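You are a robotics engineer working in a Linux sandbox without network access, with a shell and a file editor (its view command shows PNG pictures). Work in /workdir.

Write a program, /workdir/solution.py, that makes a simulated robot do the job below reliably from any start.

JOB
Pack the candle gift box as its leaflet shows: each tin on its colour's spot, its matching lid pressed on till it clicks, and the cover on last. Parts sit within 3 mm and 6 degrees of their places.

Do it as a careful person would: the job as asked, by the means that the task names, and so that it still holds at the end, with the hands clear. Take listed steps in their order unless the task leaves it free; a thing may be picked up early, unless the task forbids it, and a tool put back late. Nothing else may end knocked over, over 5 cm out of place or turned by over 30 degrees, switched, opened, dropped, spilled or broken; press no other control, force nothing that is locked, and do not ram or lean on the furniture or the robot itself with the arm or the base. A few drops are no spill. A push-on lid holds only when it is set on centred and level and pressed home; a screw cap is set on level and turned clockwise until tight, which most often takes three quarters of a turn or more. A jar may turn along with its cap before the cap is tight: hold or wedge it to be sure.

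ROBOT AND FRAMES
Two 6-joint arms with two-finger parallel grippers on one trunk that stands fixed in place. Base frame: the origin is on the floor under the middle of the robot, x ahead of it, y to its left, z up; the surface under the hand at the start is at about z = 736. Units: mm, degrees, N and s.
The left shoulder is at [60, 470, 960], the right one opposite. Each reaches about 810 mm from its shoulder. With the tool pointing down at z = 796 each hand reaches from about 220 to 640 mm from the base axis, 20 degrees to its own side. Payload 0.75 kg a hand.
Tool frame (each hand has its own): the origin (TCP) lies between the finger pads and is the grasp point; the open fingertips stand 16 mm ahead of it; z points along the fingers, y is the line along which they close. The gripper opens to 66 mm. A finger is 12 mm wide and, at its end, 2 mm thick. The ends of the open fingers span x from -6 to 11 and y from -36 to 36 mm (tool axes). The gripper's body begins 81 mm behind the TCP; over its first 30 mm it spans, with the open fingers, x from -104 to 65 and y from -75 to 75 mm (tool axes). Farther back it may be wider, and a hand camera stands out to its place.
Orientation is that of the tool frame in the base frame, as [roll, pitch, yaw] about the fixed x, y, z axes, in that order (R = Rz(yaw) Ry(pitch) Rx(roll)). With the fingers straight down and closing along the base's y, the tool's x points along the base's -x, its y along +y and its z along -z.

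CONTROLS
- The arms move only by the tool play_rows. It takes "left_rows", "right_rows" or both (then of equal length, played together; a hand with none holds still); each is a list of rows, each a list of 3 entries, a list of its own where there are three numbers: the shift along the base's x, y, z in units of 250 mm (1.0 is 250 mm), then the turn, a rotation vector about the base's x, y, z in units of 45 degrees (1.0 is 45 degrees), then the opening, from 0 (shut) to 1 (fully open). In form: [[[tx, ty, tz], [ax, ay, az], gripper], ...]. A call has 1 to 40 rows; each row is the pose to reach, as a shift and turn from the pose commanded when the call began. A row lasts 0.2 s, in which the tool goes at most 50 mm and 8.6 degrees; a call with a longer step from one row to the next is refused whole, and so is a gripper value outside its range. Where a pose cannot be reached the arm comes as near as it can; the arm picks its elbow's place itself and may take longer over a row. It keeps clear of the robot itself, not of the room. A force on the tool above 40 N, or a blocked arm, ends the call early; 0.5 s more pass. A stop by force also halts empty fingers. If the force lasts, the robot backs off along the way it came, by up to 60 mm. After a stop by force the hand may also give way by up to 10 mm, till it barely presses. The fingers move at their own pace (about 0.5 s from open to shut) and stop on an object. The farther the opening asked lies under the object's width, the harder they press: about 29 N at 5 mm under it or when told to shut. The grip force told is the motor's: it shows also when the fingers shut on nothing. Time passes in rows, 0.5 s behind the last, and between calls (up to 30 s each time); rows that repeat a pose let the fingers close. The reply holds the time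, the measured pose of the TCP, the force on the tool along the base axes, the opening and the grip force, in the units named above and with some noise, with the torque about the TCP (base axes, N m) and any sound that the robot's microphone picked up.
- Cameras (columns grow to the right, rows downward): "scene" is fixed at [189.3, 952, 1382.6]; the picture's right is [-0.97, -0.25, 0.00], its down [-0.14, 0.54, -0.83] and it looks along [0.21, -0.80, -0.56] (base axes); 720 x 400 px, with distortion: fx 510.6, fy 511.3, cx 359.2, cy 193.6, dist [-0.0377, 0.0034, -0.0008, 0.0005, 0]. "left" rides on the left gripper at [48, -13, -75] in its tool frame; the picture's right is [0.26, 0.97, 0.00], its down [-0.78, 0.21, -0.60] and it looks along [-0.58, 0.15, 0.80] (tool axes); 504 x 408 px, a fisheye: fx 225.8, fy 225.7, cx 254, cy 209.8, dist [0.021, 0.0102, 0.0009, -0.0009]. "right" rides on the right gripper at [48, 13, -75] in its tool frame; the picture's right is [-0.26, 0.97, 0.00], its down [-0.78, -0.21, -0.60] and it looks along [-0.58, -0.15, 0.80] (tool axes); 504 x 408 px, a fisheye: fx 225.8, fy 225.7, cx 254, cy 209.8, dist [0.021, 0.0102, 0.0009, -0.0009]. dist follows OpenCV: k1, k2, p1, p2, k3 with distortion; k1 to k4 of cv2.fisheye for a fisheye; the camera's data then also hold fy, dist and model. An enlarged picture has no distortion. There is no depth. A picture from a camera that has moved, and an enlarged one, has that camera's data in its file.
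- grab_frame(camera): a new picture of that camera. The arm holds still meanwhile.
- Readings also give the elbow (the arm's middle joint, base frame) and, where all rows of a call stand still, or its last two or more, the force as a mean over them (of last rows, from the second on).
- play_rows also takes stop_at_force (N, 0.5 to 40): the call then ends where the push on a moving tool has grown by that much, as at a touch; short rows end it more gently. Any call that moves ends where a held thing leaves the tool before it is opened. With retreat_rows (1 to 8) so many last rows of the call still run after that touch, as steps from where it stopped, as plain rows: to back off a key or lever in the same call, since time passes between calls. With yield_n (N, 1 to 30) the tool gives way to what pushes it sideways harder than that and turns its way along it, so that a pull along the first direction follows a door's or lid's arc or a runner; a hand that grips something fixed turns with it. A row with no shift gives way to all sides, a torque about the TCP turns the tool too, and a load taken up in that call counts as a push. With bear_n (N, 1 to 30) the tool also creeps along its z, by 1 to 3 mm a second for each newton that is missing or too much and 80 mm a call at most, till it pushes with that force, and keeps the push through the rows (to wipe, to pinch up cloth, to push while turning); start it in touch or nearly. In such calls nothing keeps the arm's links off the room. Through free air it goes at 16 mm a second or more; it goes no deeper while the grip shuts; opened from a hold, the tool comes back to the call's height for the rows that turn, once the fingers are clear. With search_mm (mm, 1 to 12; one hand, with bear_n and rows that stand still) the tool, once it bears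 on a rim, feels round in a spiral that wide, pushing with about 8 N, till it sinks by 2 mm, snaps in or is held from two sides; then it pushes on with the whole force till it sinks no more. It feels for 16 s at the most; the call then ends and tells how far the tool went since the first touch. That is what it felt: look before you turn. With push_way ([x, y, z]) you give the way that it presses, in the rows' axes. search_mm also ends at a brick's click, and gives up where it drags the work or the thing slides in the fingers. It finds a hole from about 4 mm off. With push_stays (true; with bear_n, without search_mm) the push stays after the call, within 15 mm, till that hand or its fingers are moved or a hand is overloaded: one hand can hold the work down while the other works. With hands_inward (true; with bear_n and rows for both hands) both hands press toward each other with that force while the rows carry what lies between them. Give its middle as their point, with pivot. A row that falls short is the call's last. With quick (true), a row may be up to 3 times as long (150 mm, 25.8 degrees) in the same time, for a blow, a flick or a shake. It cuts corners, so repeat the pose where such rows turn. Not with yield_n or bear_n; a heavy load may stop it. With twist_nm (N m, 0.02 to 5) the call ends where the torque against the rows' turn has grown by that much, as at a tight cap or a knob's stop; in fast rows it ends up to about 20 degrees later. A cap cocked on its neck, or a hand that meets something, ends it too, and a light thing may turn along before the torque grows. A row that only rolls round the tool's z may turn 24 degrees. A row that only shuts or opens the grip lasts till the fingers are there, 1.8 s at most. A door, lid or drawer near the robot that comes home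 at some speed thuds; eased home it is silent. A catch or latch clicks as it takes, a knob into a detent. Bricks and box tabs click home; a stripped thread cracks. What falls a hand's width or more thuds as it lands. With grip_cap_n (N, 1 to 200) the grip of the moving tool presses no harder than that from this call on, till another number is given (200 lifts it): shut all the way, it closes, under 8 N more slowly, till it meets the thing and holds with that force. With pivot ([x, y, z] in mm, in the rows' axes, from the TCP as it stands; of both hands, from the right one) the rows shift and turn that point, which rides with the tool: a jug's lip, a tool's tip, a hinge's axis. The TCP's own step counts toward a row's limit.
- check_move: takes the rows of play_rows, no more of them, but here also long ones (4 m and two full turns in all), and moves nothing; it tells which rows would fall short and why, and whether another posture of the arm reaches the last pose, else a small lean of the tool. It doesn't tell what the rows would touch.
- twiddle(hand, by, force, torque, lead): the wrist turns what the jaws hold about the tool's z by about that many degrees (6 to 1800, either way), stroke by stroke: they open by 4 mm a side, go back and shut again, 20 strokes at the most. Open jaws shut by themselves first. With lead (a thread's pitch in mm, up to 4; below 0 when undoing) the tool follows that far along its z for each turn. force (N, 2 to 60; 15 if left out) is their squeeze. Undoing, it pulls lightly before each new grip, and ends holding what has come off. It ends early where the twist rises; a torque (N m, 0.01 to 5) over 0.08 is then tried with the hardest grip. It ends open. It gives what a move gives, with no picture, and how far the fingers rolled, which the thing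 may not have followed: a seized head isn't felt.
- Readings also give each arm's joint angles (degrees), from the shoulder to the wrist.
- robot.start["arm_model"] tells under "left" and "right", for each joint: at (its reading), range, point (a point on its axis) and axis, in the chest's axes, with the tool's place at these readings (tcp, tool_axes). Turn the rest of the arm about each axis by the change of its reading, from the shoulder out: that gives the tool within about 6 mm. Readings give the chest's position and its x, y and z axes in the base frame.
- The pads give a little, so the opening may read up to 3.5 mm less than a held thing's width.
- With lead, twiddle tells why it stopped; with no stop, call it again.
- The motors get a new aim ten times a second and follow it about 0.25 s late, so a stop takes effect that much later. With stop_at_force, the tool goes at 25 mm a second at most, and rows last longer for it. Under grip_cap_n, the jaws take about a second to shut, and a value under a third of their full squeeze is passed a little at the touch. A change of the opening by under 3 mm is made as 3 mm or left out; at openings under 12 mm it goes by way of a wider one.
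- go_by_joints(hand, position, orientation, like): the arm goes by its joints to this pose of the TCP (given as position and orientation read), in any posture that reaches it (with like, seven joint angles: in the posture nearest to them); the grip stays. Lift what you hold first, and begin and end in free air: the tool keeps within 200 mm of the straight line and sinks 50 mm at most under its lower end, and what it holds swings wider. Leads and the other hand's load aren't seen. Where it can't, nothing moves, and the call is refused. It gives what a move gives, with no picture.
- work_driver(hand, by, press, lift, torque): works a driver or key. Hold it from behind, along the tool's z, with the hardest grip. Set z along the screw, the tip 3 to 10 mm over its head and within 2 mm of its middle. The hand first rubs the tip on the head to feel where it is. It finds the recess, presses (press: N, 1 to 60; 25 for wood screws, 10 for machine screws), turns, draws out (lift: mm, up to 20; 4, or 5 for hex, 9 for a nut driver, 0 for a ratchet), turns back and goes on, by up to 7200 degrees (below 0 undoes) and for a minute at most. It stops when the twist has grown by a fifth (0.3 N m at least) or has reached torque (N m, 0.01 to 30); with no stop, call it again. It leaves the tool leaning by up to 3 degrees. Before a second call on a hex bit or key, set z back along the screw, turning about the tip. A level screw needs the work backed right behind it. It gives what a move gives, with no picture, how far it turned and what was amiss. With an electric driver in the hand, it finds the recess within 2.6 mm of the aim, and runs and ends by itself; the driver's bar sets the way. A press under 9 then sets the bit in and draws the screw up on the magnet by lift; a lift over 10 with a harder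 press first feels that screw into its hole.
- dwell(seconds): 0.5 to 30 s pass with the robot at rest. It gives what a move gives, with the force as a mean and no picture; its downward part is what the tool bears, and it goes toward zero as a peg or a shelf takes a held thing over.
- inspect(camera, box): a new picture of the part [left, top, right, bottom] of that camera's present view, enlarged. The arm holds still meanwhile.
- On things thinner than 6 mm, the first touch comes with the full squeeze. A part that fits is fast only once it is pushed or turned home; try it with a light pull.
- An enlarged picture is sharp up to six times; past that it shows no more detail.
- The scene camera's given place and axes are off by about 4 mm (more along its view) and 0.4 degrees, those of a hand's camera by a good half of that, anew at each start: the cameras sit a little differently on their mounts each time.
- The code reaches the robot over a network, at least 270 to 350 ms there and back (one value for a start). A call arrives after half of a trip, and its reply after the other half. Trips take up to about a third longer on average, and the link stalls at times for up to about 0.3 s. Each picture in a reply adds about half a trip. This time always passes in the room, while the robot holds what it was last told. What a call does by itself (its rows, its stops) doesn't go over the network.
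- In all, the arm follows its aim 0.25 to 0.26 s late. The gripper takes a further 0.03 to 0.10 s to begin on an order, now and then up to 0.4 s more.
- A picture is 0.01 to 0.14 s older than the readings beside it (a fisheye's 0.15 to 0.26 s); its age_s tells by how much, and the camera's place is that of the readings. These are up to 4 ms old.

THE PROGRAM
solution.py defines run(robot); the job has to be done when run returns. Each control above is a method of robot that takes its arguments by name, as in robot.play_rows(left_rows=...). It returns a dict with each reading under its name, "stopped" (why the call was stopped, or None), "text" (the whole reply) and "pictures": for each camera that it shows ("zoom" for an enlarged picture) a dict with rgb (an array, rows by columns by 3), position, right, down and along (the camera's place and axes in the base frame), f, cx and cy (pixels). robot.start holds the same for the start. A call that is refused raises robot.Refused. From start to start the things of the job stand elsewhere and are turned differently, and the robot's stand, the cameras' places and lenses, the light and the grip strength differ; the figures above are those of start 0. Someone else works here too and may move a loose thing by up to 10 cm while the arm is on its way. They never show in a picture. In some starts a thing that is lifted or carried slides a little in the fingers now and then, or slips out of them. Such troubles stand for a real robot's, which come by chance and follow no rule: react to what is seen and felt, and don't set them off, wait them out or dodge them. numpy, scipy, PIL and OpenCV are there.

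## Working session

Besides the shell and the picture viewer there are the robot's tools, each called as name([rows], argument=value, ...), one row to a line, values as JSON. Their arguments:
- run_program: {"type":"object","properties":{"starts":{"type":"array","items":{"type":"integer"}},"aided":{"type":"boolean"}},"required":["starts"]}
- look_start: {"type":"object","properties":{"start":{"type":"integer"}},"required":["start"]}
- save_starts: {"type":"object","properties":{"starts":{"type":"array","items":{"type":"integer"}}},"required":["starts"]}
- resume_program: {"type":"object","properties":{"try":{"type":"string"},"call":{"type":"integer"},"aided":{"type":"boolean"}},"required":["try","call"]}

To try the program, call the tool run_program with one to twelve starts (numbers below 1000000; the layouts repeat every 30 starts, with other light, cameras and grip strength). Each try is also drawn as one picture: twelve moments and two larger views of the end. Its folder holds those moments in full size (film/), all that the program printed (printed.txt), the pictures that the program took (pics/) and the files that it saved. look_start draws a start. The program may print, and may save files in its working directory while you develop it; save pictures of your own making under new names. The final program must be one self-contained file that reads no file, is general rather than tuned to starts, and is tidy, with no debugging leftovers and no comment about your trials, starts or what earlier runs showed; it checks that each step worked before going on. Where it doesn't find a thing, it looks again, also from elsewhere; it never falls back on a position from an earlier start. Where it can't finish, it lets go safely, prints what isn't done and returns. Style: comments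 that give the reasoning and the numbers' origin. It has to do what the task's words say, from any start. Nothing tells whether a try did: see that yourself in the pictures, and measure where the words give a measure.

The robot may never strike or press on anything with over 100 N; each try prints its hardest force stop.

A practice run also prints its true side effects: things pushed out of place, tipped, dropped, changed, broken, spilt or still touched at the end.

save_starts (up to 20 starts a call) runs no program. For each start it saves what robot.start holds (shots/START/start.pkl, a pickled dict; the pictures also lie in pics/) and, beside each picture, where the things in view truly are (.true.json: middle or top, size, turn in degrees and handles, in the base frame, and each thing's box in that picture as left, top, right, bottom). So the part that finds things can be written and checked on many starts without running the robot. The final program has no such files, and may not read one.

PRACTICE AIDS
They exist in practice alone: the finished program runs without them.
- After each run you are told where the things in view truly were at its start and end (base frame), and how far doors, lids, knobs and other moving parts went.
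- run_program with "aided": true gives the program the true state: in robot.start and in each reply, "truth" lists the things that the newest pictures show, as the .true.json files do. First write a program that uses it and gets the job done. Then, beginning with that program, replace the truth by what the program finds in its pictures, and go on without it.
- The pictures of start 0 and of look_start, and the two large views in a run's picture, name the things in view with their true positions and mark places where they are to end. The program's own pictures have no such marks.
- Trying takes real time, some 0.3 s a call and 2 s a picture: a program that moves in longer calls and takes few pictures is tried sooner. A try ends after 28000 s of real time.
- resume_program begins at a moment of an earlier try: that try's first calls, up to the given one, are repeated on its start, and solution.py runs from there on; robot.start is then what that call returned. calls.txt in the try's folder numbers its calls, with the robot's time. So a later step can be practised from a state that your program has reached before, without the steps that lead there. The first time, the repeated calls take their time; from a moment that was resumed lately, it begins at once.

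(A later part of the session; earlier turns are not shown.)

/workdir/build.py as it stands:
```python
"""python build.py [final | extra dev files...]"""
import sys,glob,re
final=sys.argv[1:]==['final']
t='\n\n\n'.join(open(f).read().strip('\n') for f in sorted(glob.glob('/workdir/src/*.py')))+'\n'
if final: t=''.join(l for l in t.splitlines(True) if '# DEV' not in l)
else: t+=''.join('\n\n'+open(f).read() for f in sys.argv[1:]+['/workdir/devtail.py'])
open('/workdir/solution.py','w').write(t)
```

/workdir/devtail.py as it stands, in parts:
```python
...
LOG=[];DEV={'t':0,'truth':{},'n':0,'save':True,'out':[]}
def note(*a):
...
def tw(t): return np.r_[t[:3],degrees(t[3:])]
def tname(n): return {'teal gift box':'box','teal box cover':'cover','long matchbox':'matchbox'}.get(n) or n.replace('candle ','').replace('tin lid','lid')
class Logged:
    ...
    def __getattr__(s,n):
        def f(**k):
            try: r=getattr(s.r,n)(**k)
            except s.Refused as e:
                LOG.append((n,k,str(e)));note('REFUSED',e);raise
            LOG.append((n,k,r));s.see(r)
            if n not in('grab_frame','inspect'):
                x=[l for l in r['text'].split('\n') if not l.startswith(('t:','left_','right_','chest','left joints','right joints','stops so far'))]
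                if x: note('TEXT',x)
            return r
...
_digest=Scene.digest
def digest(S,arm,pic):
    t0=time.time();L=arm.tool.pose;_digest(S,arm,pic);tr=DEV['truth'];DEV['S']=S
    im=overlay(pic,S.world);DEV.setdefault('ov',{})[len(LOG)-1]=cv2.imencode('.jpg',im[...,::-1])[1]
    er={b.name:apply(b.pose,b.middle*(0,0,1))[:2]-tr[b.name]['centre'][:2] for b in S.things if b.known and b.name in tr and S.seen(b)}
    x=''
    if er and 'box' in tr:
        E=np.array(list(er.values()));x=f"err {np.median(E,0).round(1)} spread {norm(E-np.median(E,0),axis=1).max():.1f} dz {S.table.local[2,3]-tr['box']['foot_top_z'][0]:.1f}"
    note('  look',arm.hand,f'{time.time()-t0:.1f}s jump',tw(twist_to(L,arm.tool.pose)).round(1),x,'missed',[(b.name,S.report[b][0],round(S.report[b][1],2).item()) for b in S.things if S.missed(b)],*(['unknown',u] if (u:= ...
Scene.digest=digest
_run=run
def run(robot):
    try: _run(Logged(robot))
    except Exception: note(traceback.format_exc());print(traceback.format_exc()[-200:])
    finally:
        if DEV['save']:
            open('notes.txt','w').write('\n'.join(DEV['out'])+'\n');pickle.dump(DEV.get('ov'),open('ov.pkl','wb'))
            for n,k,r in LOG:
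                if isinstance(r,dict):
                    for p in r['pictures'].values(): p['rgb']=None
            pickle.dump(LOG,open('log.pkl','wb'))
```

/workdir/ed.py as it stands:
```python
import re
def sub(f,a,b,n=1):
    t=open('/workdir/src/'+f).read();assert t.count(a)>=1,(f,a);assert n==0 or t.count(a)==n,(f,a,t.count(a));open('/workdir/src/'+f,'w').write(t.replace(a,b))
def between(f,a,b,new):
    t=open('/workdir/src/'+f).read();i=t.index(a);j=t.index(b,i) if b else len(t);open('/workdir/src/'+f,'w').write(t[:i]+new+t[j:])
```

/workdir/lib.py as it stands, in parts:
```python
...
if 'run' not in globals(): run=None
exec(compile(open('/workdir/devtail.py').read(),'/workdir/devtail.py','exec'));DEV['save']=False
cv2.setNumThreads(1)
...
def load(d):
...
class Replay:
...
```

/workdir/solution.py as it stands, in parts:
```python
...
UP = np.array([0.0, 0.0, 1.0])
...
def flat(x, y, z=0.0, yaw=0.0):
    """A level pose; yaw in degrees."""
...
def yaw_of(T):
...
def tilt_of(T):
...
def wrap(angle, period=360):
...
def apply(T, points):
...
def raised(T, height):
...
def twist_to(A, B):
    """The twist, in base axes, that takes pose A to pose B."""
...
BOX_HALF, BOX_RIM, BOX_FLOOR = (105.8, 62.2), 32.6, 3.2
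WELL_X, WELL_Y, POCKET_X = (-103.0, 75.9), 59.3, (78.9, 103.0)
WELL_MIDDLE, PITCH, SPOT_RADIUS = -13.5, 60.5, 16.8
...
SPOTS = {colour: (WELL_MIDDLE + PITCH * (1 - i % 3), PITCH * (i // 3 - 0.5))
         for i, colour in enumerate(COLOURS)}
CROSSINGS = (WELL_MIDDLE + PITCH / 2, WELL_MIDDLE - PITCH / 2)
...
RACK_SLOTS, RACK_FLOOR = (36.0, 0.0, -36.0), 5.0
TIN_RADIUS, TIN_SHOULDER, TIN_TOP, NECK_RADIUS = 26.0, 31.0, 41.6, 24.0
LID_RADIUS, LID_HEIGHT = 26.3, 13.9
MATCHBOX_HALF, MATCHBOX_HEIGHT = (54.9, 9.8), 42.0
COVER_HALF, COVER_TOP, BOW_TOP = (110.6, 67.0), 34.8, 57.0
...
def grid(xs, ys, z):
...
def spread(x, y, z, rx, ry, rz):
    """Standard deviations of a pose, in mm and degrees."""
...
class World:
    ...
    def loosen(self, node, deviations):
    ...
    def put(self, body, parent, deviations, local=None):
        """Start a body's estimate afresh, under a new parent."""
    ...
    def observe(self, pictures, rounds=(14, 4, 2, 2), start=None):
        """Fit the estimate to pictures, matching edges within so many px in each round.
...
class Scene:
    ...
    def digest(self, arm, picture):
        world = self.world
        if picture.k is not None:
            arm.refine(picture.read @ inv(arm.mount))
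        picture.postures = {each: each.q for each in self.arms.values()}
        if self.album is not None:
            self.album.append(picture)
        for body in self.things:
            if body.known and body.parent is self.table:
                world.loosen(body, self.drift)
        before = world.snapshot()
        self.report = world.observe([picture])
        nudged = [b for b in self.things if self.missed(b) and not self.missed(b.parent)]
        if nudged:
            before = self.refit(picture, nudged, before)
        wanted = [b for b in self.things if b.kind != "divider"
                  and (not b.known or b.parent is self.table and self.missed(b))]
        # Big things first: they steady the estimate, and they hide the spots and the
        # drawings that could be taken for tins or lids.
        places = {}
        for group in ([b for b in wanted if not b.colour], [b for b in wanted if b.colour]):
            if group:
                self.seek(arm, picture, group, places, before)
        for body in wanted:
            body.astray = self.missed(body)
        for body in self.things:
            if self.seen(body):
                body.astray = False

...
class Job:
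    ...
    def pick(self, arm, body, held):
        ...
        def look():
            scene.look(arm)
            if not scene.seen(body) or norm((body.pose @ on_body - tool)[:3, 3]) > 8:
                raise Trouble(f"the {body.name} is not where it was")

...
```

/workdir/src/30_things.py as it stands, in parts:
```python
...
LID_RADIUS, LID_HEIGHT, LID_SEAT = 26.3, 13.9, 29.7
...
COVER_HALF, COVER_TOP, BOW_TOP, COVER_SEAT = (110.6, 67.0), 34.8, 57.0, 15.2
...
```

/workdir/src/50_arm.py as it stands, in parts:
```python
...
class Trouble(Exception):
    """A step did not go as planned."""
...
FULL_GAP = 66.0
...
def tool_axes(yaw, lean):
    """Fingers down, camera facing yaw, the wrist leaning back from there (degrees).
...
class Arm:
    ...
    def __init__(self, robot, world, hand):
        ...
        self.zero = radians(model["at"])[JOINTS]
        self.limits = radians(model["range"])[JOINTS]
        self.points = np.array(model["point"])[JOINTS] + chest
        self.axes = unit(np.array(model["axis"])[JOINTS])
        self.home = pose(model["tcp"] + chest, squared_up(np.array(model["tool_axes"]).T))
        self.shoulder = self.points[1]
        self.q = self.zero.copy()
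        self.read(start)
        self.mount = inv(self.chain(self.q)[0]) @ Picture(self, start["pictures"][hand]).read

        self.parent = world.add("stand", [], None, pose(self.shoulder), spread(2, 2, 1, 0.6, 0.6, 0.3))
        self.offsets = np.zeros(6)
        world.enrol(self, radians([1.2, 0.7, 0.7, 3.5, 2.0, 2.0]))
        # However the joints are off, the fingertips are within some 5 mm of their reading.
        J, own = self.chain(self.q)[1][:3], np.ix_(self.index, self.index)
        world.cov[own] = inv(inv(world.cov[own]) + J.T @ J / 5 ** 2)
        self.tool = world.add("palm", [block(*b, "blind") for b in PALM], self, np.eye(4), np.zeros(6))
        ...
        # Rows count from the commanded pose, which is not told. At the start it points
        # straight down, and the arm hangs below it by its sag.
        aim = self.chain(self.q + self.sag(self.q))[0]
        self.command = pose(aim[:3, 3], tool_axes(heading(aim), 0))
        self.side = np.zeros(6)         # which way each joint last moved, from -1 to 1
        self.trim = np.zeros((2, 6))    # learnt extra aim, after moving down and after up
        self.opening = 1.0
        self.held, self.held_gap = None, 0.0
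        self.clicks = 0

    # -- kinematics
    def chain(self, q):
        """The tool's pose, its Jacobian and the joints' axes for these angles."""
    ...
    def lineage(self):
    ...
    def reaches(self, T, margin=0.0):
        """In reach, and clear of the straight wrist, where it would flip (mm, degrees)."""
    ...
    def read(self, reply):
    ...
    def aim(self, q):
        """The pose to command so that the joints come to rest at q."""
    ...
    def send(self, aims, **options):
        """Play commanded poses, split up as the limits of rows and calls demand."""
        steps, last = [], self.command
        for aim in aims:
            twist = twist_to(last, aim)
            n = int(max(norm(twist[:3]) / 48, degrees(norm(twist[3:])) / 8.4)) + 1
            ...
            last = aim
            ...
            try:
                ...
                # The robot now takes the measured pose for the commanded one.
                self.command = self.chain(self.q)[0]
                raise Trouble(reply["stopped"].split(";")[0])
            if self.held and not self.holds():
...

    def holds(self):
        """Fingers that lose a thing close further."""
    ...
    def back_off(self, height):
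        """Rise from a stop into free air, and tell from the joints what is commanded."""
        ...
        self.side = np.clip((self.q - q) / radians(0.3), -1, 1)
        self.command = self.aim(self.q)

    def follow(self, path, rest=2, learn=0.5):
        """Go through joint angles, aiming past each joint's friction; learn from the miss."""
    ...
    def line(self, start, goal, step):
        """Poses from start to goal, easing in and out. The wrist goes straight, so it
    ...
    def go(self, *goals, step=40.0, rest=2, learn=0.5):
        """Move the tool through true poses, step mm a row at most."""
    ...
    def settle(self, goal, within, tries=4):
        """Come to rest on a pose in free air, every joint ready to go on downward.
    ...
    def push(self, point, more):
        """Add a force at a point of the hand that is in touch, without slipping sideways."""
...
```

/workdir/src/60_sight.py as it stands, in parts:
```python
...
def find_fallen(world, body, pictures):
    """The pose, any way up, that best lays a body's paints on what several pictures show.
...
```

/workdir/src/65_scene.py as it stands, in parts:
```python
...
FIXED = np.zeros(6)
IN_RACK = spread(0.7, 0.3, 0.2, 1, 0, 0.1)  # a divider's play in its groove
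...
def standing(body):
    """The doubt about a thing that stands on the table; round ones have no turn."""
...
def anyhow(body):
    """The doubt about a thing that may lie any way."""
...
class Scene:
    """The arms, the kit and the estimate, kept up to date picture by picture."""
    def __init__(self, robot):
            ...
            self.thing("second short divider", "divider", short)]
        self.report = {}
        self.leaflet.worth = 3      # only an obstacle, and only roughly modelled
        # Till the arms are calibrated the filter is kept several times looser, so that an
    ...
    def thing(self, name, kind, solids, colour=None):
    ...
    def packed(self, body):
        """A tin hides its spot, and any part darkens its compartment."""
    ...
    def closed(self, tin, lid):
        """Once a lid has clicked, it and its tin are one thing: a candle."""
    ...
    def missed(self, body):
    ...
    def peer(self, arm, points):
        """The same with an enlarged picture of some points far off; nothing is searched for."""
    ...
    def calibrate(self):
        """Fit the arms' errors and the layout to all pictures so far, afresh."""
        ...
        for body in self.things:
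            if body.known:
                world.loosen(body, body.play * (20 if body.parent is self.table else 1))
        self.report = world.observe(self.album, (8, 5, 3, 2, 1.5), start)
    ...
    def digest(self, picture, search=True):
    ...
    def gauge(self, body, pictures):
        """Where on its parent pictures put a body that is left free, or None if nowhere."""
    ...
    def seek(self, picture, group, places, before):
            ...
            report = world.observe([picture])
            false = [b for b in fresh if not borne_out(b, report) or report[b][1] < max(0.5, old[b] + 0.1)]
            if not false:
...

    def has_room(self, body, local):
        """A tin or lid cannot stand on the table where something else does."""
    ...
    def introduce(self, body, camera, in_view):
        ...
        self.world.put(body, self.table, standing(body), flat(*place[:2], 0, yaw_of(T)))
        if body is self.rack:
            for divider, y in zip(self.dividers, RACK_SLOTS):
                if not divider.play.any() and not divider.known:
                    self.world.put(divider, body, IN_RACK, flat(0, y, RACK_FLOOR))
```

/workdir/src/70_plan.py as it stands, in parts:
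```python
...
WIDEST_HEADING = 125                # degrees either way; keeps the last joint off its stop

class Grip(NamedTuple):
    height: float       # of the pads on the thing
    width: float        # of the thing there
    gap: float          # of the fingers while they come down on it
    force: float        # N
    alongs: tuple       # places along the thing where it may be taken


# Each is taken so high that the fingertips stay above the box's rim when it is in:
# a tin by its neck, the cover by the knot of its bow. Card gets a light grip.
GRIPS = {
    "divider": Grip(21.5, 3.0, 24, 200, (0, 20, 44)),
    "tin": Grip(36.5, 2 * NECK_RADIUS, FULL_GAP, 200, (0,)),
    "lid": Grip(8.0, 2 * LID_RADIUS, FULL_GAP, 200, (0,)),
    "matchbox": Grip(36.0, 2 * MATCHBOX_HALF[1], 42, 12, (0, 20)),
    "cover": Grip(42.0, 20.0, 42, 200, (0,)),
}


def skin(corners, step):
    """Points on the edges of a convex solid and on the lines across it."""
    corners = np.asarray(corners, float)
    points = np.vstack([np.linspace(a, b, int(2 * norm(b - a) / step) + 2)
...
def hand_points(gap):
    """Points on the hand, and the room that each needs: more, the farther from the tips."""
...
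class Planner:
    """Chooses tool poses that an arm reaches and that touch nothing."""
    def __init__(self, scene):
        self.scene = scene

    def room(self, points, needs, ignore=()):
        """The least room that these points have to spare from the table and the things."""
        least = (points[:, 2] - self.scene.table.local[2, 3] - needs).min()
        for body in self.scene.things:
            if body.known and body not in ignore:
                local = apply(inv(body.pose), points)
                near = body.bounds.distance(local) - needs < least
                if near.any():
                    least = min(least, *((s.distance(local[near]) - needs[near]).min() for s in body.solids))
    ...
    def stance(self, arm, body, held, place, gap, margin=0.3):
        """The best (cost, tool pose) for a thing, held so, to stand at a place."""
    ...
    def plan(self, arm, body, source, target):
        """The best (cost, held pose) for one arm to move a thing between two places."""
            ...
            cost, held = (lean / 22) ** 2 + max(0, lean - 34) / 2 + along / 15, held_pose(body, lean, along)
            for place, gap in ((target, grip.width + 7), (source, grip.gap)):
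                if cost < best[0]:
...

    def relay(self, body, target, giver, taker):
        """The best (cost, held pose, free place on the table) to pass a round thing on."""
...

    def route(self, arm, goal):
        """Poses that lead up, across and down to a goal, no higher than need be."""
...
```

```bash
cd /workdir && cat > a.py <<'E'
from ed import *
between('65_scene.py','        if body is self.rack:\n','','')
sub('65_scene.py','''        self.report = {}
''','''        for divider, y in zip(self.dividers, RACK_SLOTS):
            self.world.put(divider, self.rack, IN_RACK, flat(0, y, RACK_FLOOR))
        self.report = {}
''')
sub('65_scene.py','''            if body.known:
                world.loosen(body, body.play * (20 if body.parent is self.table else 1))''','''            if body.known and body.parent is self.table:
                world.loosen(body, 20 * body.play)''')
sub('65_scene.py','''    def has_room(''','''    def seek_fallen(self, body, pictures):
        """Search for a body that may lie any way up, or on others; gives a pose or None."""
        known, body.known = body.known, False
        T, score = find_fallen(self.world, body, pictures)
        body.known = known
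        note('FALLEN', body.name, len(pictures), score, T is not None and (apply(T, body.middle), tilt_of(T)))  # DEV
        return T if score > 0.4 else None

    def adopt(self, body, T, pictures):
        """Take a rough pose for the body's, and fit it to the pictures that it came from."""
        self.world.put(body, self.table, anyhow(body), inv(self.table.pose) @ T)
        self.report = self.world.observe(pictures, (16, 6, 3, 2))
        T = body.local
        note('ADOPT', body.name, self.report.get(body), T[:3, 3], tilt_of(T))  # DEV
        if tilt_of(T) < 4 and T[2, 3] < 1.5:
            self.world.put(body, self.table, standing(body), flat(*T[:2, 3], 0, yaw_of(T)))

    def has_room(''')
between('70_plan.py','class Grip(','def skin(','''class Grip(NamedTuple):
    height: float       # of the pads on the thing
    width: float        # of the thing there
    gap: float          # of the fingers while they come down on it
    force: float        # N; 200 is the full squeeze
    alongs: tuple       # places along the thing where it may be taken


# Each is taken so high that the fingertips stay above the box's rim when it is in:
# a tin by its neck, the cover by the knot of its bow. The hollow matchbox gets a light grip.
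GRIPS = {
    "divider": Grip(21.5, 3.0, 24, 200, (0, 20, 44)),
    "tin": Grip(37.2, 2 * NECK_RADIUS, FULL_GAP, 200, (0,)),
    "lid": Grip(8.0, 2 * LID_RADIUS, FULL_GAP, 200, (0,)),
    "candle": Grip(LID_SEAT + 8.0, 2 * LID_RADIUS, 63, 200, (0,)),
    "matchbox": Grip(36.0, 2 * MATCHBOX_HALF[1], 38, 12, (0, 20)),
    "cover": Grip(42.0, 20.0, 42, 200, (0,)),
}
LET_GO = 7.0    # mm that the fingers open beyond a thing's width


''')
sub('70_plan.py','grip.width + 7','grip.width + LET_GO')
between('70_plan.py','    def relay(','    def route(','''    def free_places(self, body, near):
        """Places on the table with room for a thing and the fingers, those nearest to some arms first."""
        table = self.scene.table.local[2, 3]
        others = [b for b in self.scene.things if b.known and b is not body and b.parent is self.scene.table]
        (x, y, _), yaw = body.high, yaw_of(body.pose)
        spine = grid(np.linspace(y - x, x - y, 5), [0], 7)
        for cell in sorted(self.ground, key=lambda c: max(norm(c - arm.shoulder[:2]) for arm in near)):
            place = flat(*cell, table, yaw)
            room = min((b.solids[0] if b.colour and tilt_of(b.pose) < 5 else b.bounds).distance(
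                apply(inv(b.pose) @ place, spine)).min() for b in others)
            if room > (y + 16 if body.colour else 1.4 * y + 10):
                yield place

    def relay(self, body, target):
        """The best (cost, arm, held pose, free place on the table) to pass a thing on."""
        arms = self.scene.arms.values()
        best = (np.inf, None, None, None)
        for place in itertools.islice(self.free_places(body, arms), 0, 60, 6):
            cost, arm, held = self.choose(body, body.pose, place)
            if cost < best[0]:
                cost += self.choose(body, place, target)[0]
            if cost < best[0]:
                best = (cost, arm, held, place)
        return best

    def choose(self, body, source, target):
        """The best (cost, arm, held pose) to move a thing between two places."""
        plans = {arm: self.plan(arm, body, source, target) for arm in self.scene.arms.values()}
        arm = min(plans, key=lambda each: plans[each][0])
        return plans[arm][0], arm, plans[arm][1]

    def viewpoint(self, arm, point, distance, lean, turn=0):
        """A tool pose that faces a point on the table from a distance, or None."""
        x, y, _ = point - arm.shoulder
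        yaw = degrees(np.arctan2(y, x)) + turn
        above = flat(*point[:2], self.scene.table.local[2, 3] + VIEW_HEIGHT, yaw)
        tool = pose(apply(above, (-distance, 0, 0)), tool_axes(yaw, lean))
        points, needs = hand_points(FULL_GAP)
        if abs(yaw) < WIDEST_HEADING and arm.reaches(tool, 10) and self.room(apply(tool, points), needs) > 20:
            return tool
        return None

''')
sub('70_plan.py','''        self.scene = scene
''','''        self.scene = scene
        self.ground = []

    def map_table(self):
        """The table's edges are not known, but it must reach at least between the parts."""
        scene = self.scene
        corners = np.vstack([b.pose[:2, 3] for b in scene.things if b is not scene.leaflet])
        cells = grid(range(200, 700, 10), range(-300, 500, 10), 1)
        self.ground = cells[(cells @ ConvexHull(corners).equations.T).max(1) < 8, :2]
''')
sub('70_plan.py','LEANS = ','VIEW_HEIGHT = 130.0                 # over the table; twice that of the tallest part\nLEANS = ')
t=open('devtail.py').read()
t=t.replace('def digest(S,arm,pic):\n    t0=time.time();L=arm.tool.pose;_digest(S,arm,pic)','def digest(S,pic,search=True):\n    arm=pic.arm;t0=time.time();L=arm.tool.pose;_digest(S,pic,search)').replace("else []))\nScene.digest","else []))\n    return pic\nScene.digest").replace("'stops so far'))]","'stops so far','stopped'))]")
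open('devtail.py','w').write(t)
E
python a.py
cat > src/80_job.py <<'E'
# ---------------------------------------------------------------- handling

# Views as (x, y, height over the table, heading, lean). They differ in every joint,
# which is what tells the joints' errors apart.
SURVEY = {
    "right": [(400, -200, 150, 70, 15), (430, -60, 140, 35, 25), (440, -230, 150, -45, 5),
              (400, -50, 130, 90, 20), (420, -200, 150, 20, -5), (330, -250, 190, 0, 10)],
    "left": [(330, 330, 190, 0, 10), (400, 380, 150, 45, 5), (380, 180, 140, -30, 25),
             (400, 200, 130, -90, 20), (370, 300, 150, -70, 10), (400, 300, 150, -20, -5)],
}
PARK = {"left": (290, 440, 220, 0, 0), "right": (290, -420, 220, 0, 0)}
# One view takes in some 200 mm of table round the spot that it faces.
SEARCH_SPOTS = grid((310, 490, 670), range(-280, 460, 180), 0)
# Distances and leans at which a spot shows just short of the fingertips, clear of them.
GLANCES = ((20, 0), (70, 15), (130, 30), (210, 40))
WATCH = (250, 40)   # the same for a hand that watches the other, outside of its sweep
FINGERTIP = np.array([7.0, 0.0, 15.7])


class Seat(NamedTuple):
    """Where a thing is to go."""
    parent: Body
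    local: np.ndarray
    mouth: float = 0.0      # the height over the seat at which the thing begins to enter
    within: float = 3.0     # how well it must be lined up there
    proud: float = 2.5      # how far above the seat it may be found and still be in
    play: np.ndarray = FIXED

    @property
    def pose(self):
        return self.parent.pose @ self.local

    def error(self, body, T):
        """How far a pose is off: sideways, in height (mm) and in turn (degrees)."""
        E = inv(self.pose) @ T
        shift = apply(E, body.middle) - body.middle
        return norm(shift[:2]), shift[2], np.hypot(tilt_of(E), 0 if body.colour else wrap(yaw_of(E), 180))

    def takes(self, body, T):
        side, height, turn = self.error(body, T)
        return side < 6 and abs(height) < self.proud + 1 and turn < 7


def in_hand(body):
    """The doubt about a held thing. The pads fix it along their own line."""
    if body.kind == "divider":
        return spread(1.5, 0.4, 1.5, 1, 1.5, 0.7)
    return spread(2, 1, 2, 2, 3, 0) if body.colour else spread(2, 1, 2, 1.5, 2, 1.5)


class Hands:
    """The single actions: looking, taking, setting down and pressing."""

    def __init__(self, robot):
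        self.scene = scene = Scene(robot)
        self.robot, self.world, self.arms, self.planner = robot, scene.world, scene.arms, Planner(scene)

    def view(self, x, y, height, yaw, lean):
        return pose((x, y, self.scene.table.local[2, 3] + height), tool_axes(yaw, lean))

    def other(self, arm):
        return self.arms["left" if arm.hand == "right" else "right"]

    def travel(self, arm, goal):
        arm.go(*self.planner.route(arm, goal))

    def park(self, arm):
        goal = self.view(*PARK[arm.hand])
        if norm(goal[:3, 3] - arm.pose[:3, 3]) > 30:
            self.travel(arm, goal)

    def make_way(self, arm, point):
        """Park the other arm, unless it is a good way off on its own side."""
        side = 1 if arm.hand == "left" else -1
        if side * (point[1] - self.other(arm).pose[1, 3]) < 330:
            self.park(self.other(arm))

    # -- looking

    def survey(self):
        scene = self.scene
        for hand, arm in self.arms.items():
            scene.digest(scene.take(arm, self.robot.start["pictures"][hand]))
        for hand, views in SURVEY.items():
            arm = self.arms[hand]
            self.other(arm).go(self.view(*PARK[self.other(arm).hand]))
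            for view in views:
                arm.go(self.view(*view))
                scene.look(arm)
        scene.calibrate()

    def glance(self, point, turn=0):
        """Look at a spot with whichever hand gets nearest; gives a list of at most one picture."""
        for distance, lean in GLANCES:
            for arm in sorted(self.arms.values(), key=lambda a: norm(a.shoulder - point)):
                goal = self.planner.viewpoint(arm, point, distance, lean, turn)
                if goal is not None:
                    self.make_way(arm, goal[:3, 3])
                    arm.opening = 1.0
                    self.travel(arm, goal)
                    return [self.scene.look(arm)]
        return []

    def find(self, body):
        """Look for a thing where it last was, then all over the table."""
        scene, last = self.scene, apply(body.pose, body.middle)
        note('FIND', body.name, last)  # DEV
        spots = sorted(SEARCH_SPOTS, key=lambda spot: norm((spot - last)[:2]))
        for spot in ([last] if body.known else []) + spots:
            pictures = self.glance(spot)
            if not pictures:
                continue
            if scene.seen(body):
                return
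            T = scene.seek_fallen(body, pictures) if body.kind in GRIPS else None
            if T is None and spot is not last:
                continue
            pictures = pictures if T is None else []
            for turn in (40, -40, 0):
                if len(pictures) < 3:
                    pictures += self.glance(spot if T is None else apply(T, body.middle), turn)
                if scene.seen(body):
                    return
            T = scene.seek_fallen(body, pictures) if body.kind in GRIPS and len(pictures) > 1 else None
            if T is not None:
                scene.adopt(body, T, pictures)
                return
        raise Trouble(f"the {body.name} is nowhere to be seen")

    def post_watcher(self, arm, seat):
        """Have the other hand's camera face a seat from the side; gives that arm or None."""
        watcher = self.other(arm)
        goal = self.planner.viewpoint(watcher, seat.pose[:3, 3], *WATCH)
        if goal is None or norm(goal[:3, 3] - arm.pose[:3, 3]) < WATCH[0] - 20:
            return None
        if norm(goal[:3, 3] - watcher.pose[:3, 3]) > 15:
            self.travel(watcher, goal)
        return watcher

    # -- taking

    def take(self, arm, body, held):
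        """Close the fingers on a thing, so that it has this pose in the hand."""
        scene, grip = self.scene, GRIPS[body.kind]
        tool = self.planner.stance(arm, body, held, body.pose, grip.gap)[1]
        on_body, clear = inv(body.pose) @ tool, body.high[2] - grip.height + 9

        def goal(height):
            return body.pose @ raised(on_body, height) @ inv(arm.tool.local)

        def look():
            scene.look(arm)
            if not scene.seen(body) or norm((body.pose @ on_body - tool)[:3, 3]) > 10:
                body.astray = not scene.seen(body)
                raise Trouble(f"the {body.name} is not where it was")

        self.make_way(arm, tool[:3, 3])
        arm.opening = 1.0
        self.travel(arm, goal(clear + 25))
        look()
        arm.opening = grip.gap / FULL_GAP
        arm.go(goal(clear), step=12, learn=0.8)
        look()
        arm.settle(goal(clear), 2.0)
        arm.go(goal(0), step=6)
        arm.settle(goal(0), 1.3)
        arm.grip(0, grip_cap_n=grip.force)
        note('gripped', body.name, arm.gap, tw(twist_to(arm.pose, goal(0))), arm.force)  # DEV
        # The pads give, so the gap reads up to 3.5 mm less than the width.
        if not max(0.6, grip.width - 3.5) < arm.gap < grip.width + 1.5:
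            raise Trouble(f"the fingers did not close well on the {body.name}")
        local = inv(arm.tool.pose) @ body.pose
        local[1, 3] -= apply(local, UP * grip.height)[1]
        self.world.put(body, arm.tool, 0.4 * in_hand(body), local)
        arm.held, arm.held_gap, body.play = body, arm.gap, in_hand(body)

    # -- setting down

    def set_down(self, arm, seat, carry=True):
        """Bring the held thing to a seat, let it in, let go, and see that it sits there."""
        scene, body = self.scene, arm.held
        gap = GRIPS[body.kind].width + LET_GO
        tool = self.planner.stance(arm, body, body.local, seat.pose, gap)[1] if carry else arm.pose
        if tool is None:
            raise Trouble(f"the {body.name} cannot be put there as it is held")
        local = seat.local @ flat(0, 0, 0, yaw_of(inv(seat.pose) @ tool @ body.local))
        if not body.colour:
            local = local @ flat(0, 0, 0, -wrap(yaw_of(local) - yaw_of(seat.local), 180))
        # The hand's own camera sees a divider only edge on, and the cover hides the box from it.
        watched = body.kind in ("divider", "cover") and seat.parent is scene.box
        holder = next((b for b in (scene.box, scene.rack) if b in seat.parent.lineage()), None)

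        def goal(height):
            return raised(seat.parent.pose @ local @ inv(arm.tool.local @ body.local), height)

        def look():
            pictures, seen = [], holder is None
            if watcher:
                corners = body.bounds.corners
                pictures.append(scene.peer(watcher, np.vstack([apply(body.pose, corners), apply(seat.pose, corners)])))
                note('  peer', scene.report.get(body), scene.report.get(holder), 'off', tw(twist_to(np.eye(4), inv(seat.parent.pose @ local) @ body.pose)))  # DEV
                seen = seen or scene.seen(holder)
            pictures.append(scene.look(arm))
            note('  own', scene.report.get(body), scene.report.get(seat.parent), 'off', tw(twist_to(np.eye(4), inv(seat.parent.pose @ local) @ body.pose)), 'slid', arm.held and tw(twist_to(first, body.local)), arm.gap, arm.force)  # DEV
            if arm.held and not (seen or scene.seen(holder)) and (watcher or scene.missed(holder)):
                holder.astray = True
                raise Trouble(f"the {holder.name} is not where it was")
            return pictures

        def follow():
            self.world.loosen(body, (0.3 if watcher or not watched else 0.05) * in_hand(body))
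            look()

        first = body.local  # DEV
        if carry:
            arm.go(raised(arm.pose, 25), step=10, learn=0.8)
        watcher = self.post_watcher(arm, seat) if watched else None
        if carry:
            if not watcher:
                self.make_way(arm, seat.pose[:3, 3])
            self.travel(arm, goal(seat.mouth + 22))
            self.world.loosen(body, in_hand(body) * (watcher is not None or not watched))
            look()
            arm.go(goal(seat.mouth + 6), step=8, learn=0.8)
        follow()
        self.let_in(arm, seat, goal, follow)

        arm.held = None
        on_table = seat.parent is scene.table
        E = inv(seat.parent.pose @ local) @ body.pose
        shift = flat(*E[:2, 3]) if on_table or seat.play.any() else np.eye(4)
        self.world.put(body, seat.parent, standing(body) if on_table else seat.play, local @ shift)
        arm.grip(gap, grip_cap_n=200)
        arm.go(raised(arm.pose, 28), step=10, learn=0)
        arm.grip(FULL_GAP)
        if seat.parent is scene.box:
            scene.packed(body)
        pictures = look()
        found = scene.gauge(body, pictures[::-1] if body.kind == "divider" else pictures)
        note('placed', body.name, np.array(seat.error(body, body.pose)))  # DEV
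        if not on_table and (found is None or not seat.takes(body, body.parent.pose @ found)):
            self.unseat(body, found)
            raise Trouble(f"the {body.name} does not sit right")

    def unseat(self, body, local=None):
        """Give up what is assumed about a thing, so that it is looked at afresh."""
        T = body.parent.pose @ (body.local if local is None else local)
        self.world.put(body, self.scene.table, anyhow(body), inv(self.scene.table.pose) @ T)
        body.astray = True

    def let_in(self, arm, seat, goal, follow):
        """Line the held thing up and lower it in stages; where it catches, lift and try again.

        The arm yields 1 mm to 1.4 N, so a stage of 9 mm presses with 13 N at most.
        """
        body = arm.held
        for attempt in range(8):
            arm.settle(goal(seat.mouth + 2), seat.within, 7)
            for height in [*np.arange(seat.mouth - 9, 4, -9), -2]:
                arm.go(goal(height), step=20, learn=0)
                short = arm.pose[2, 3] - goal(height)[2, 3]
                note('  down', float(height), 'short', float(short), arm.force)  # DEV
                if short > 4.5:
                    break
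            for holder in (self.scene.box, self.scene.rack):
                if holder in seat.parent.lineage():
                    self.world.loosen(holder, 0.4 * standing(holder))
            follow()
            if seat.error(body, body.pose)[1] < seat.proud:
                return
            note('BLOCKED')  # DEV
            arm.go(goal(seat.mouth + 7), step=8, learn=0)
            follow()
        raise Trouble(f"the {body.name} does not go in")

    def press(self, arm, lid):
        """Press on a lid's middle with the shut fingertips, harder and harder; tells if it clicked."""
        axes, clicks = arm.pose[:3, :3], arm.clicks
        top = apply(lid.pose, UP * LID_HEIGHT)

        def goal(height):
            return pose(top + UP * height, axes) @ pose(-FINGERTIP)

        arm.grip(0)
        arm.go(goal(9), step=8, learn=0.8)
        arm.settle(goal(7), 2.0)
        arm.go(goal(-2), step=8, learn=0)
        # Push fits take up to about 25 N, and the robot stops at 40 N.
        for force in (12, 18, 24, 29, 34):
            if arm.clicks == clicks:
                arm.push(top, arm.force * (0.3, 0.3, 1) - UP * force)
                note('PUSH', force, arm.force, tw(twist_to(goal(0), arm.pose)))  # DEV
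        arm.go(goal(22), step=10, learn=0)
        arm.grip(FULL_GAP)
        return arm.clicks > clicks
E
cat > src/90_run.py <<'E'
# ---------------------------------------------------------------- the job

TURNS = 10          # actions spent on one part before the job is given up
CENTRED = 2.0       # mm; leaves a millimetre of the allowed three for the cameras' error


class Job(Hands):
    """Works through the leaflet, always at the first step that is not seen to be done."""

    def __init__(self, robot):
        super().__init__(robot)
        scene, box, depth = self.scene, self.scene.box, BOX_RIM - BOX_FLOOR
        places = [flat(WELL_MIDDLE, 0, BOX_FLOOR)] + [flat(x, 0, BOX_FLOOR, 90) for x in CROSSINGS]
        # How well each is lined up is about half of its clearance.
        self.seats = {d: Seat(box, T, depth, 0.8) for d, T in zip(scene.dividers, places)}
        for c, tin in scene.tins.items():
            self.seats[tin] = Seat(box, flat(*SPOTS[c], BOX_FLOOR), depth, 1.1, play=spread(1.2, 1.2, 0, 0, 0, 0))
        for c, lid in scene.lids.items():
            # An unpressed lid rests up to 4 mm high.
            self.seats[lid] = Seat(scene.tins[c], flat(0, 0, LID_SEAT + 1), TIN_TOP - LID_SEAT, 0.9, 4.5)
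        self.seats[scene.matchbox] = Seat(box, flat(np.mean(POCKET_X), 0, BOX_FLOOR, 90), depth, 1.1,
                                          play=spread(1.5, 1, 0, 0, 0, 0.8))
        self.seats[scene.cover] = Seat(box, flat(0, 0, COVER_SEAT), 32, 1.0, play=spread(0.8, 0.8, 0, 0, 0, 0.5))
        self.turns = dict.fromkeys([*self.seats, None], 0)
        self.centrings = dict.fromkeys(self.seats, 0)

    def is_in(self, body):
        return body.parent is self.seats[body].parent

    def is_done(self, body):
        if body.kind == "lid":
            return body not in self.scene.things
        allowed = CENTRED if self.centrings[body] < 2 else 3.0
        return self.is_in(body) and self.seats[body].error(body, body.pose)[0] < allowed

    def to_do(self):
        return [body for body in self.seats if not self.is_done(body)]

    def take_stock(self):
        """Find whatever is missing. A part that lies in its seat belongs to it."""
        scene = self.scene
        for body in scene.things:
            if not body.known or body.astray:
                self.find(body)
        for body, seat in self.seats.items():
            if body.parent is scene.table and seat.takes(body, body.pose):
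                E = inv(seat.pose) @ body.pose
                self.world.put(body, seat.parent, seat.play, seat.local @ flat(*E[:2, 3] * seat.play.any()))
                if seat.parent is scene.box:
                    scene.packed(body)

    def bring(self, body):
        """Move a part to its seat, or to where the other arm can take it on."""
        seat, planner = self.seats[body], self.planner
        cost, arm, held = planner.choose(body, body.pose, seat.pose)
        note('MOVE', body.name, cost, arm.hand, held is not None and 180 - tilt_of(held))  # DEV
        # Passing a thing on is a second handling, so it must be well worth it.
        if cost > 6 and body.kind != "divider":
            relayed, giver, first, place = planner.relay(body, seat.pose)
            note('relay', relayed, place is not None and (giver.hand, place[:2, 3], 180 - tilt_of(first)))  # DEV
            if relayed + 2 < cost:
                arm, held, seat = giver, first, Seat(self.scene.table, inv(self.scene.table.pose) @ place)
        if held is None:
            raise Trouble(f"no arm can bring the {body.name} to its place")
        clicks = arm.clicks
        self.take(arm, body, held)
        self.set_down(arm, seat)
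        if body.kind == "lid" and self.is_in(body):
            if arm.clicks == clicks and not self.press(arm, body):
                raise Trouble(f"the {body.name} did not click")
            self.scene.closed(seat.parent, body)
            self.world.loosen(seat.parent, seat.parent.play)
            self.scene.look(arm)
            note('closed', self.scene.report.get(seat.parent), np.array(self.seats[seat.parent].error(seat.parent, seat.parent.pose)))  # DEV

    def centre(self, body):
        """Shift a part to the middle of its compartment without taking it out."""
        seat = self.seats[body]
        note('CENTRE', body.name, seat.error(body, body.pose)[0])  # DEV
        self.centrings[body] += 1
        _, arm, held = self.planner.choose(body, body.pose, seat.pose)
        if held is None:
            raise Trouble(f"no hand gets at the {body.name}")
        self.take(arm, body, held)
        self.set_down(arm, seat._replace(mouth=0, within=0.8), carry=False)

    def advance(self, body):
        if self.is_in(body) and body.kind != "lid":
            return self.centre(body)
        if body is self.scene.cover:
            # The last chance to see the contents.
            for turn in (25, -25):
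                self.glance(self.scene.box.pose[:3, 3], turn)
            if self.to_do() != [body] or any(b.astray for b in self.scene.things):
                return None
        return self.bring(body)

    def spare_seat(self, arm):
        """Somewhere to put a held thing aside."""
        scene, body = self.scene, arm.held
        if body.kind == "divider":
            return Seat(scene.rack, flat(0, RACK_SLOTS[scene.dividers.index(body)], RACK_FLOOR), 9, 0.8)
        for place in itertools.islice(self.planner.free_places(body, self.arms.values()), 0, None, 4):
            if self.planner.stance(arm, body, body.local, place, FULL_GAP, 1.0)[1] is not None:
                return Seat(scene.table, inv(scene.table.pose) @ place)
        raise Trouble(f"there is no room for the {body.name}")

    def recover(self):
        """Get both hands empty and into free air."""
        for arm in self.arms.values():
            if arm.held and not arm.holds():
                self.unseat(arm.held)
                arm.held = None
            if not arm.held and arm.opening == 0:
                arm.grip(arm.gap + LET_GO + 2, grip_cap_n=200)
            if arm.stopped or arm.pose[2, 3] < self.scene.table.local[2, 3] + BOW_TOP:
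                arm.back_off(35)
        for arm in self.arms.values():
            if arm.held:
                self.set_down(arm, self.spare_seat(arm))

    def work(self):
        self.survey()
        troubled = False
        while True:
            body = None
            try:
                if troubled:
                    self.recover()
                troubled = False
                self.take_stock()
                if not len(self.planner.ground):
                    self.planner.map_table()
                    self.scene.leaflet.worth = 0
                if not self.to_do():
                    return
                body = self.to_do()[0]
                self.advance(body)
            except Trouble as trouble:
                note('TROUBLE', trouble)  # DEV
                print(f"Setback: {trouble}")
                troubled = True
            self.turns[body] += 1
            if self.turns[body] >= (TURNS if body else 3):
                return

    def finish(self):
        try:
            self.recover()
            for arm in self.arms.values():
                self.park(arm)
        except Trouble as trouble:
            print(f"Could not clear the hands: {trouble}")
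        left = self.to_do()
        print("Not done: " + ", ".join(body.name for body in left) if left else "The gift box is packed.")


def run(robot):
    job = Job(robot)
    try:
        job.work()
    except Trouble as trouble:
        print(f"Could not look over the table: {trouble}")
    job.finish()
E
cat > a.py <<'E'
from ed import *
sub('50_arm.py','''        self.clicks = 0
''','''        self.clicks, self.stopped = 0, False
''')
sub('50_arm.py','''                self.command = self.chain(self.q)[0]
''','''                self.command, self.stopped = self.chain(self.q)[0], True
''')
sub('50_arm.py','''        self.command = self.aim(self.q)

    def follow''','''        self.command, self.stopped = self.aim(self.q), False

    def follow''')
t=open('devtail.py').read()
t=t.replace('''    finally:
''','''    finally:
        try: verdict()
        except Exception: print(traceback.format_exc()[-200:])
''').replace('_run=run','''def verdict():
    """worst true offsets of the parts in the box frame, each from the last picture that showed it with the box"""
    rel={}
    for n,k,r in LOG:
        tr=isinstance(r,dict) and r['pictures'] and r.get('truth') or []
        b=[t for t in tr if t['name']=='teal gift box']
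        if not b: continue
        b=b[0];B=flat(*b['centre'][:2],b['foot_top_z'][0],b['yaw'])
        for t in tr:
            n=tname(t['name']);p=apply(inv(B),t['centre']);c=n.split()[0]
            w=(*SPOTS[c],24 if 'tin' in n else 40) if c in SPOTS and n.split()[-1] in('tin','lid') else {'matchbox':(91,0,24),'cover':(0,0,44),'long divider':(-13.5,0,17)}.get(n)
            if n=='short divider' and norm(p[:2])<70: n+=str(int(p[0]>-13));w=(CROSSINGS[p[0]<-13 and 1 or 0],0,17)
            if w: rel[n]=(round(norm(p-w),1),t['tilt'])
    if rel: print('TRUE',len(rel),sorted(rel.items(),key=lambda x:-x[1][0])[:3],'tilt',max(v[1] for v in rel.values()))
    o='\\n'.join(DEV['out']);print({k:o.count('] '+k) for k in('BLOCKED','CENTRE','FIND','REFIT','relay')})
_run=run''')
open('devtail.py','w').write(t)
E
python a.py; python build.py; python -c "import ast;ast.parse(open('solution.py').read())"; python -m pyflakes solution.py 2>&1 | head
cat > a.py <<'E'
from lib import *
L=load('010_start4');J=Job(Logged(Replay(L)));DEV['save']=True
try: J.survey()
except Exception: traceback.print_exc()
print('\n'.join(x[:150] for x in DEV['out'] if 'FOUND' in x),[b.name for b in J.scene.things if not b.known or b.astray])
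J.planner.map_table()
for b,s in J.seats.items():
    t0=time.time();c,a,h=J.planner.choose(b,b.pose,s.pose);print(b.name,round(c,1),a.hand,c>6 and b.colour and J.planner.relay(b,s.pose)[0],round(time.time()-t0,1))
E
python a.py
```

```text
python3.13: No module named pyflakes
[0 0s] FOUND [('box', (474, 0.93)), ('cover', (232, 0.91)), ('rack', (176, 0.75)), ('matchbox', (61, 1.0))]
[0 0s] FOUND [('blue lid', (39, 1.0)), ('green lid', (33, 1.0)), ('pink lid', (34, 1.0)), ('purple lid', (28, 1.0)), ('green tin', (24, 0.66))]
[0 0s] FOUND [('orange lid', (36, 1.0)), ('yellow lid', (36, 1.0)), ('orange tin', (35, 0.85)), ('pink tin', (41, 0.75)), ('purple tin', (32, 0.68))]
[3 10s] FOUND [('blue tin', (40, 0.67))]
[24 63s] FOUND [('leaflet', (198, 0.55))] ['yellow tin']
long divider 1.4 left False 0.1
first short divider 0.9 left False 0.0
second short divider 1.4 left False 0.0
orange tin 8.4 right 0.1512119732217816 1.5
blue tin 1.0 left False 0.1
green tin 2.8 left False 0.1
yellow tin 0.0 left False 0.0
pink tin 8.1 left 0.005498283162853148 1.4
purple tin inf left 1.6185827306602596 2.2
orange lid 0.2 right False 0.0
blue lid 1.1 left False 0.0
green lid 1.1 right False 0.1
yellow lid 0.0 right False 0.1
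pink lid 0.1 right False 0.1
purple lid 1.9 right False 0.1
matchbox 0.6 left False 0.0
cover 1.5 left False 0.0
```

```bash
cd /workdir && cat > a.py <<'E'
from ed import *
sub('65_scene.py','report[b][1] < max(0.5, old[b] + 0.1)','report[b][1] < old[b] + 0.1')
sub('80_job.py','local = inv(arm.tool.pose) @ body.pose\n','local = inv(arm.tool.pose) @ body.pose @ on_body @ held\n')
E
python a.py; python build.py
```

```text
(no output)
```

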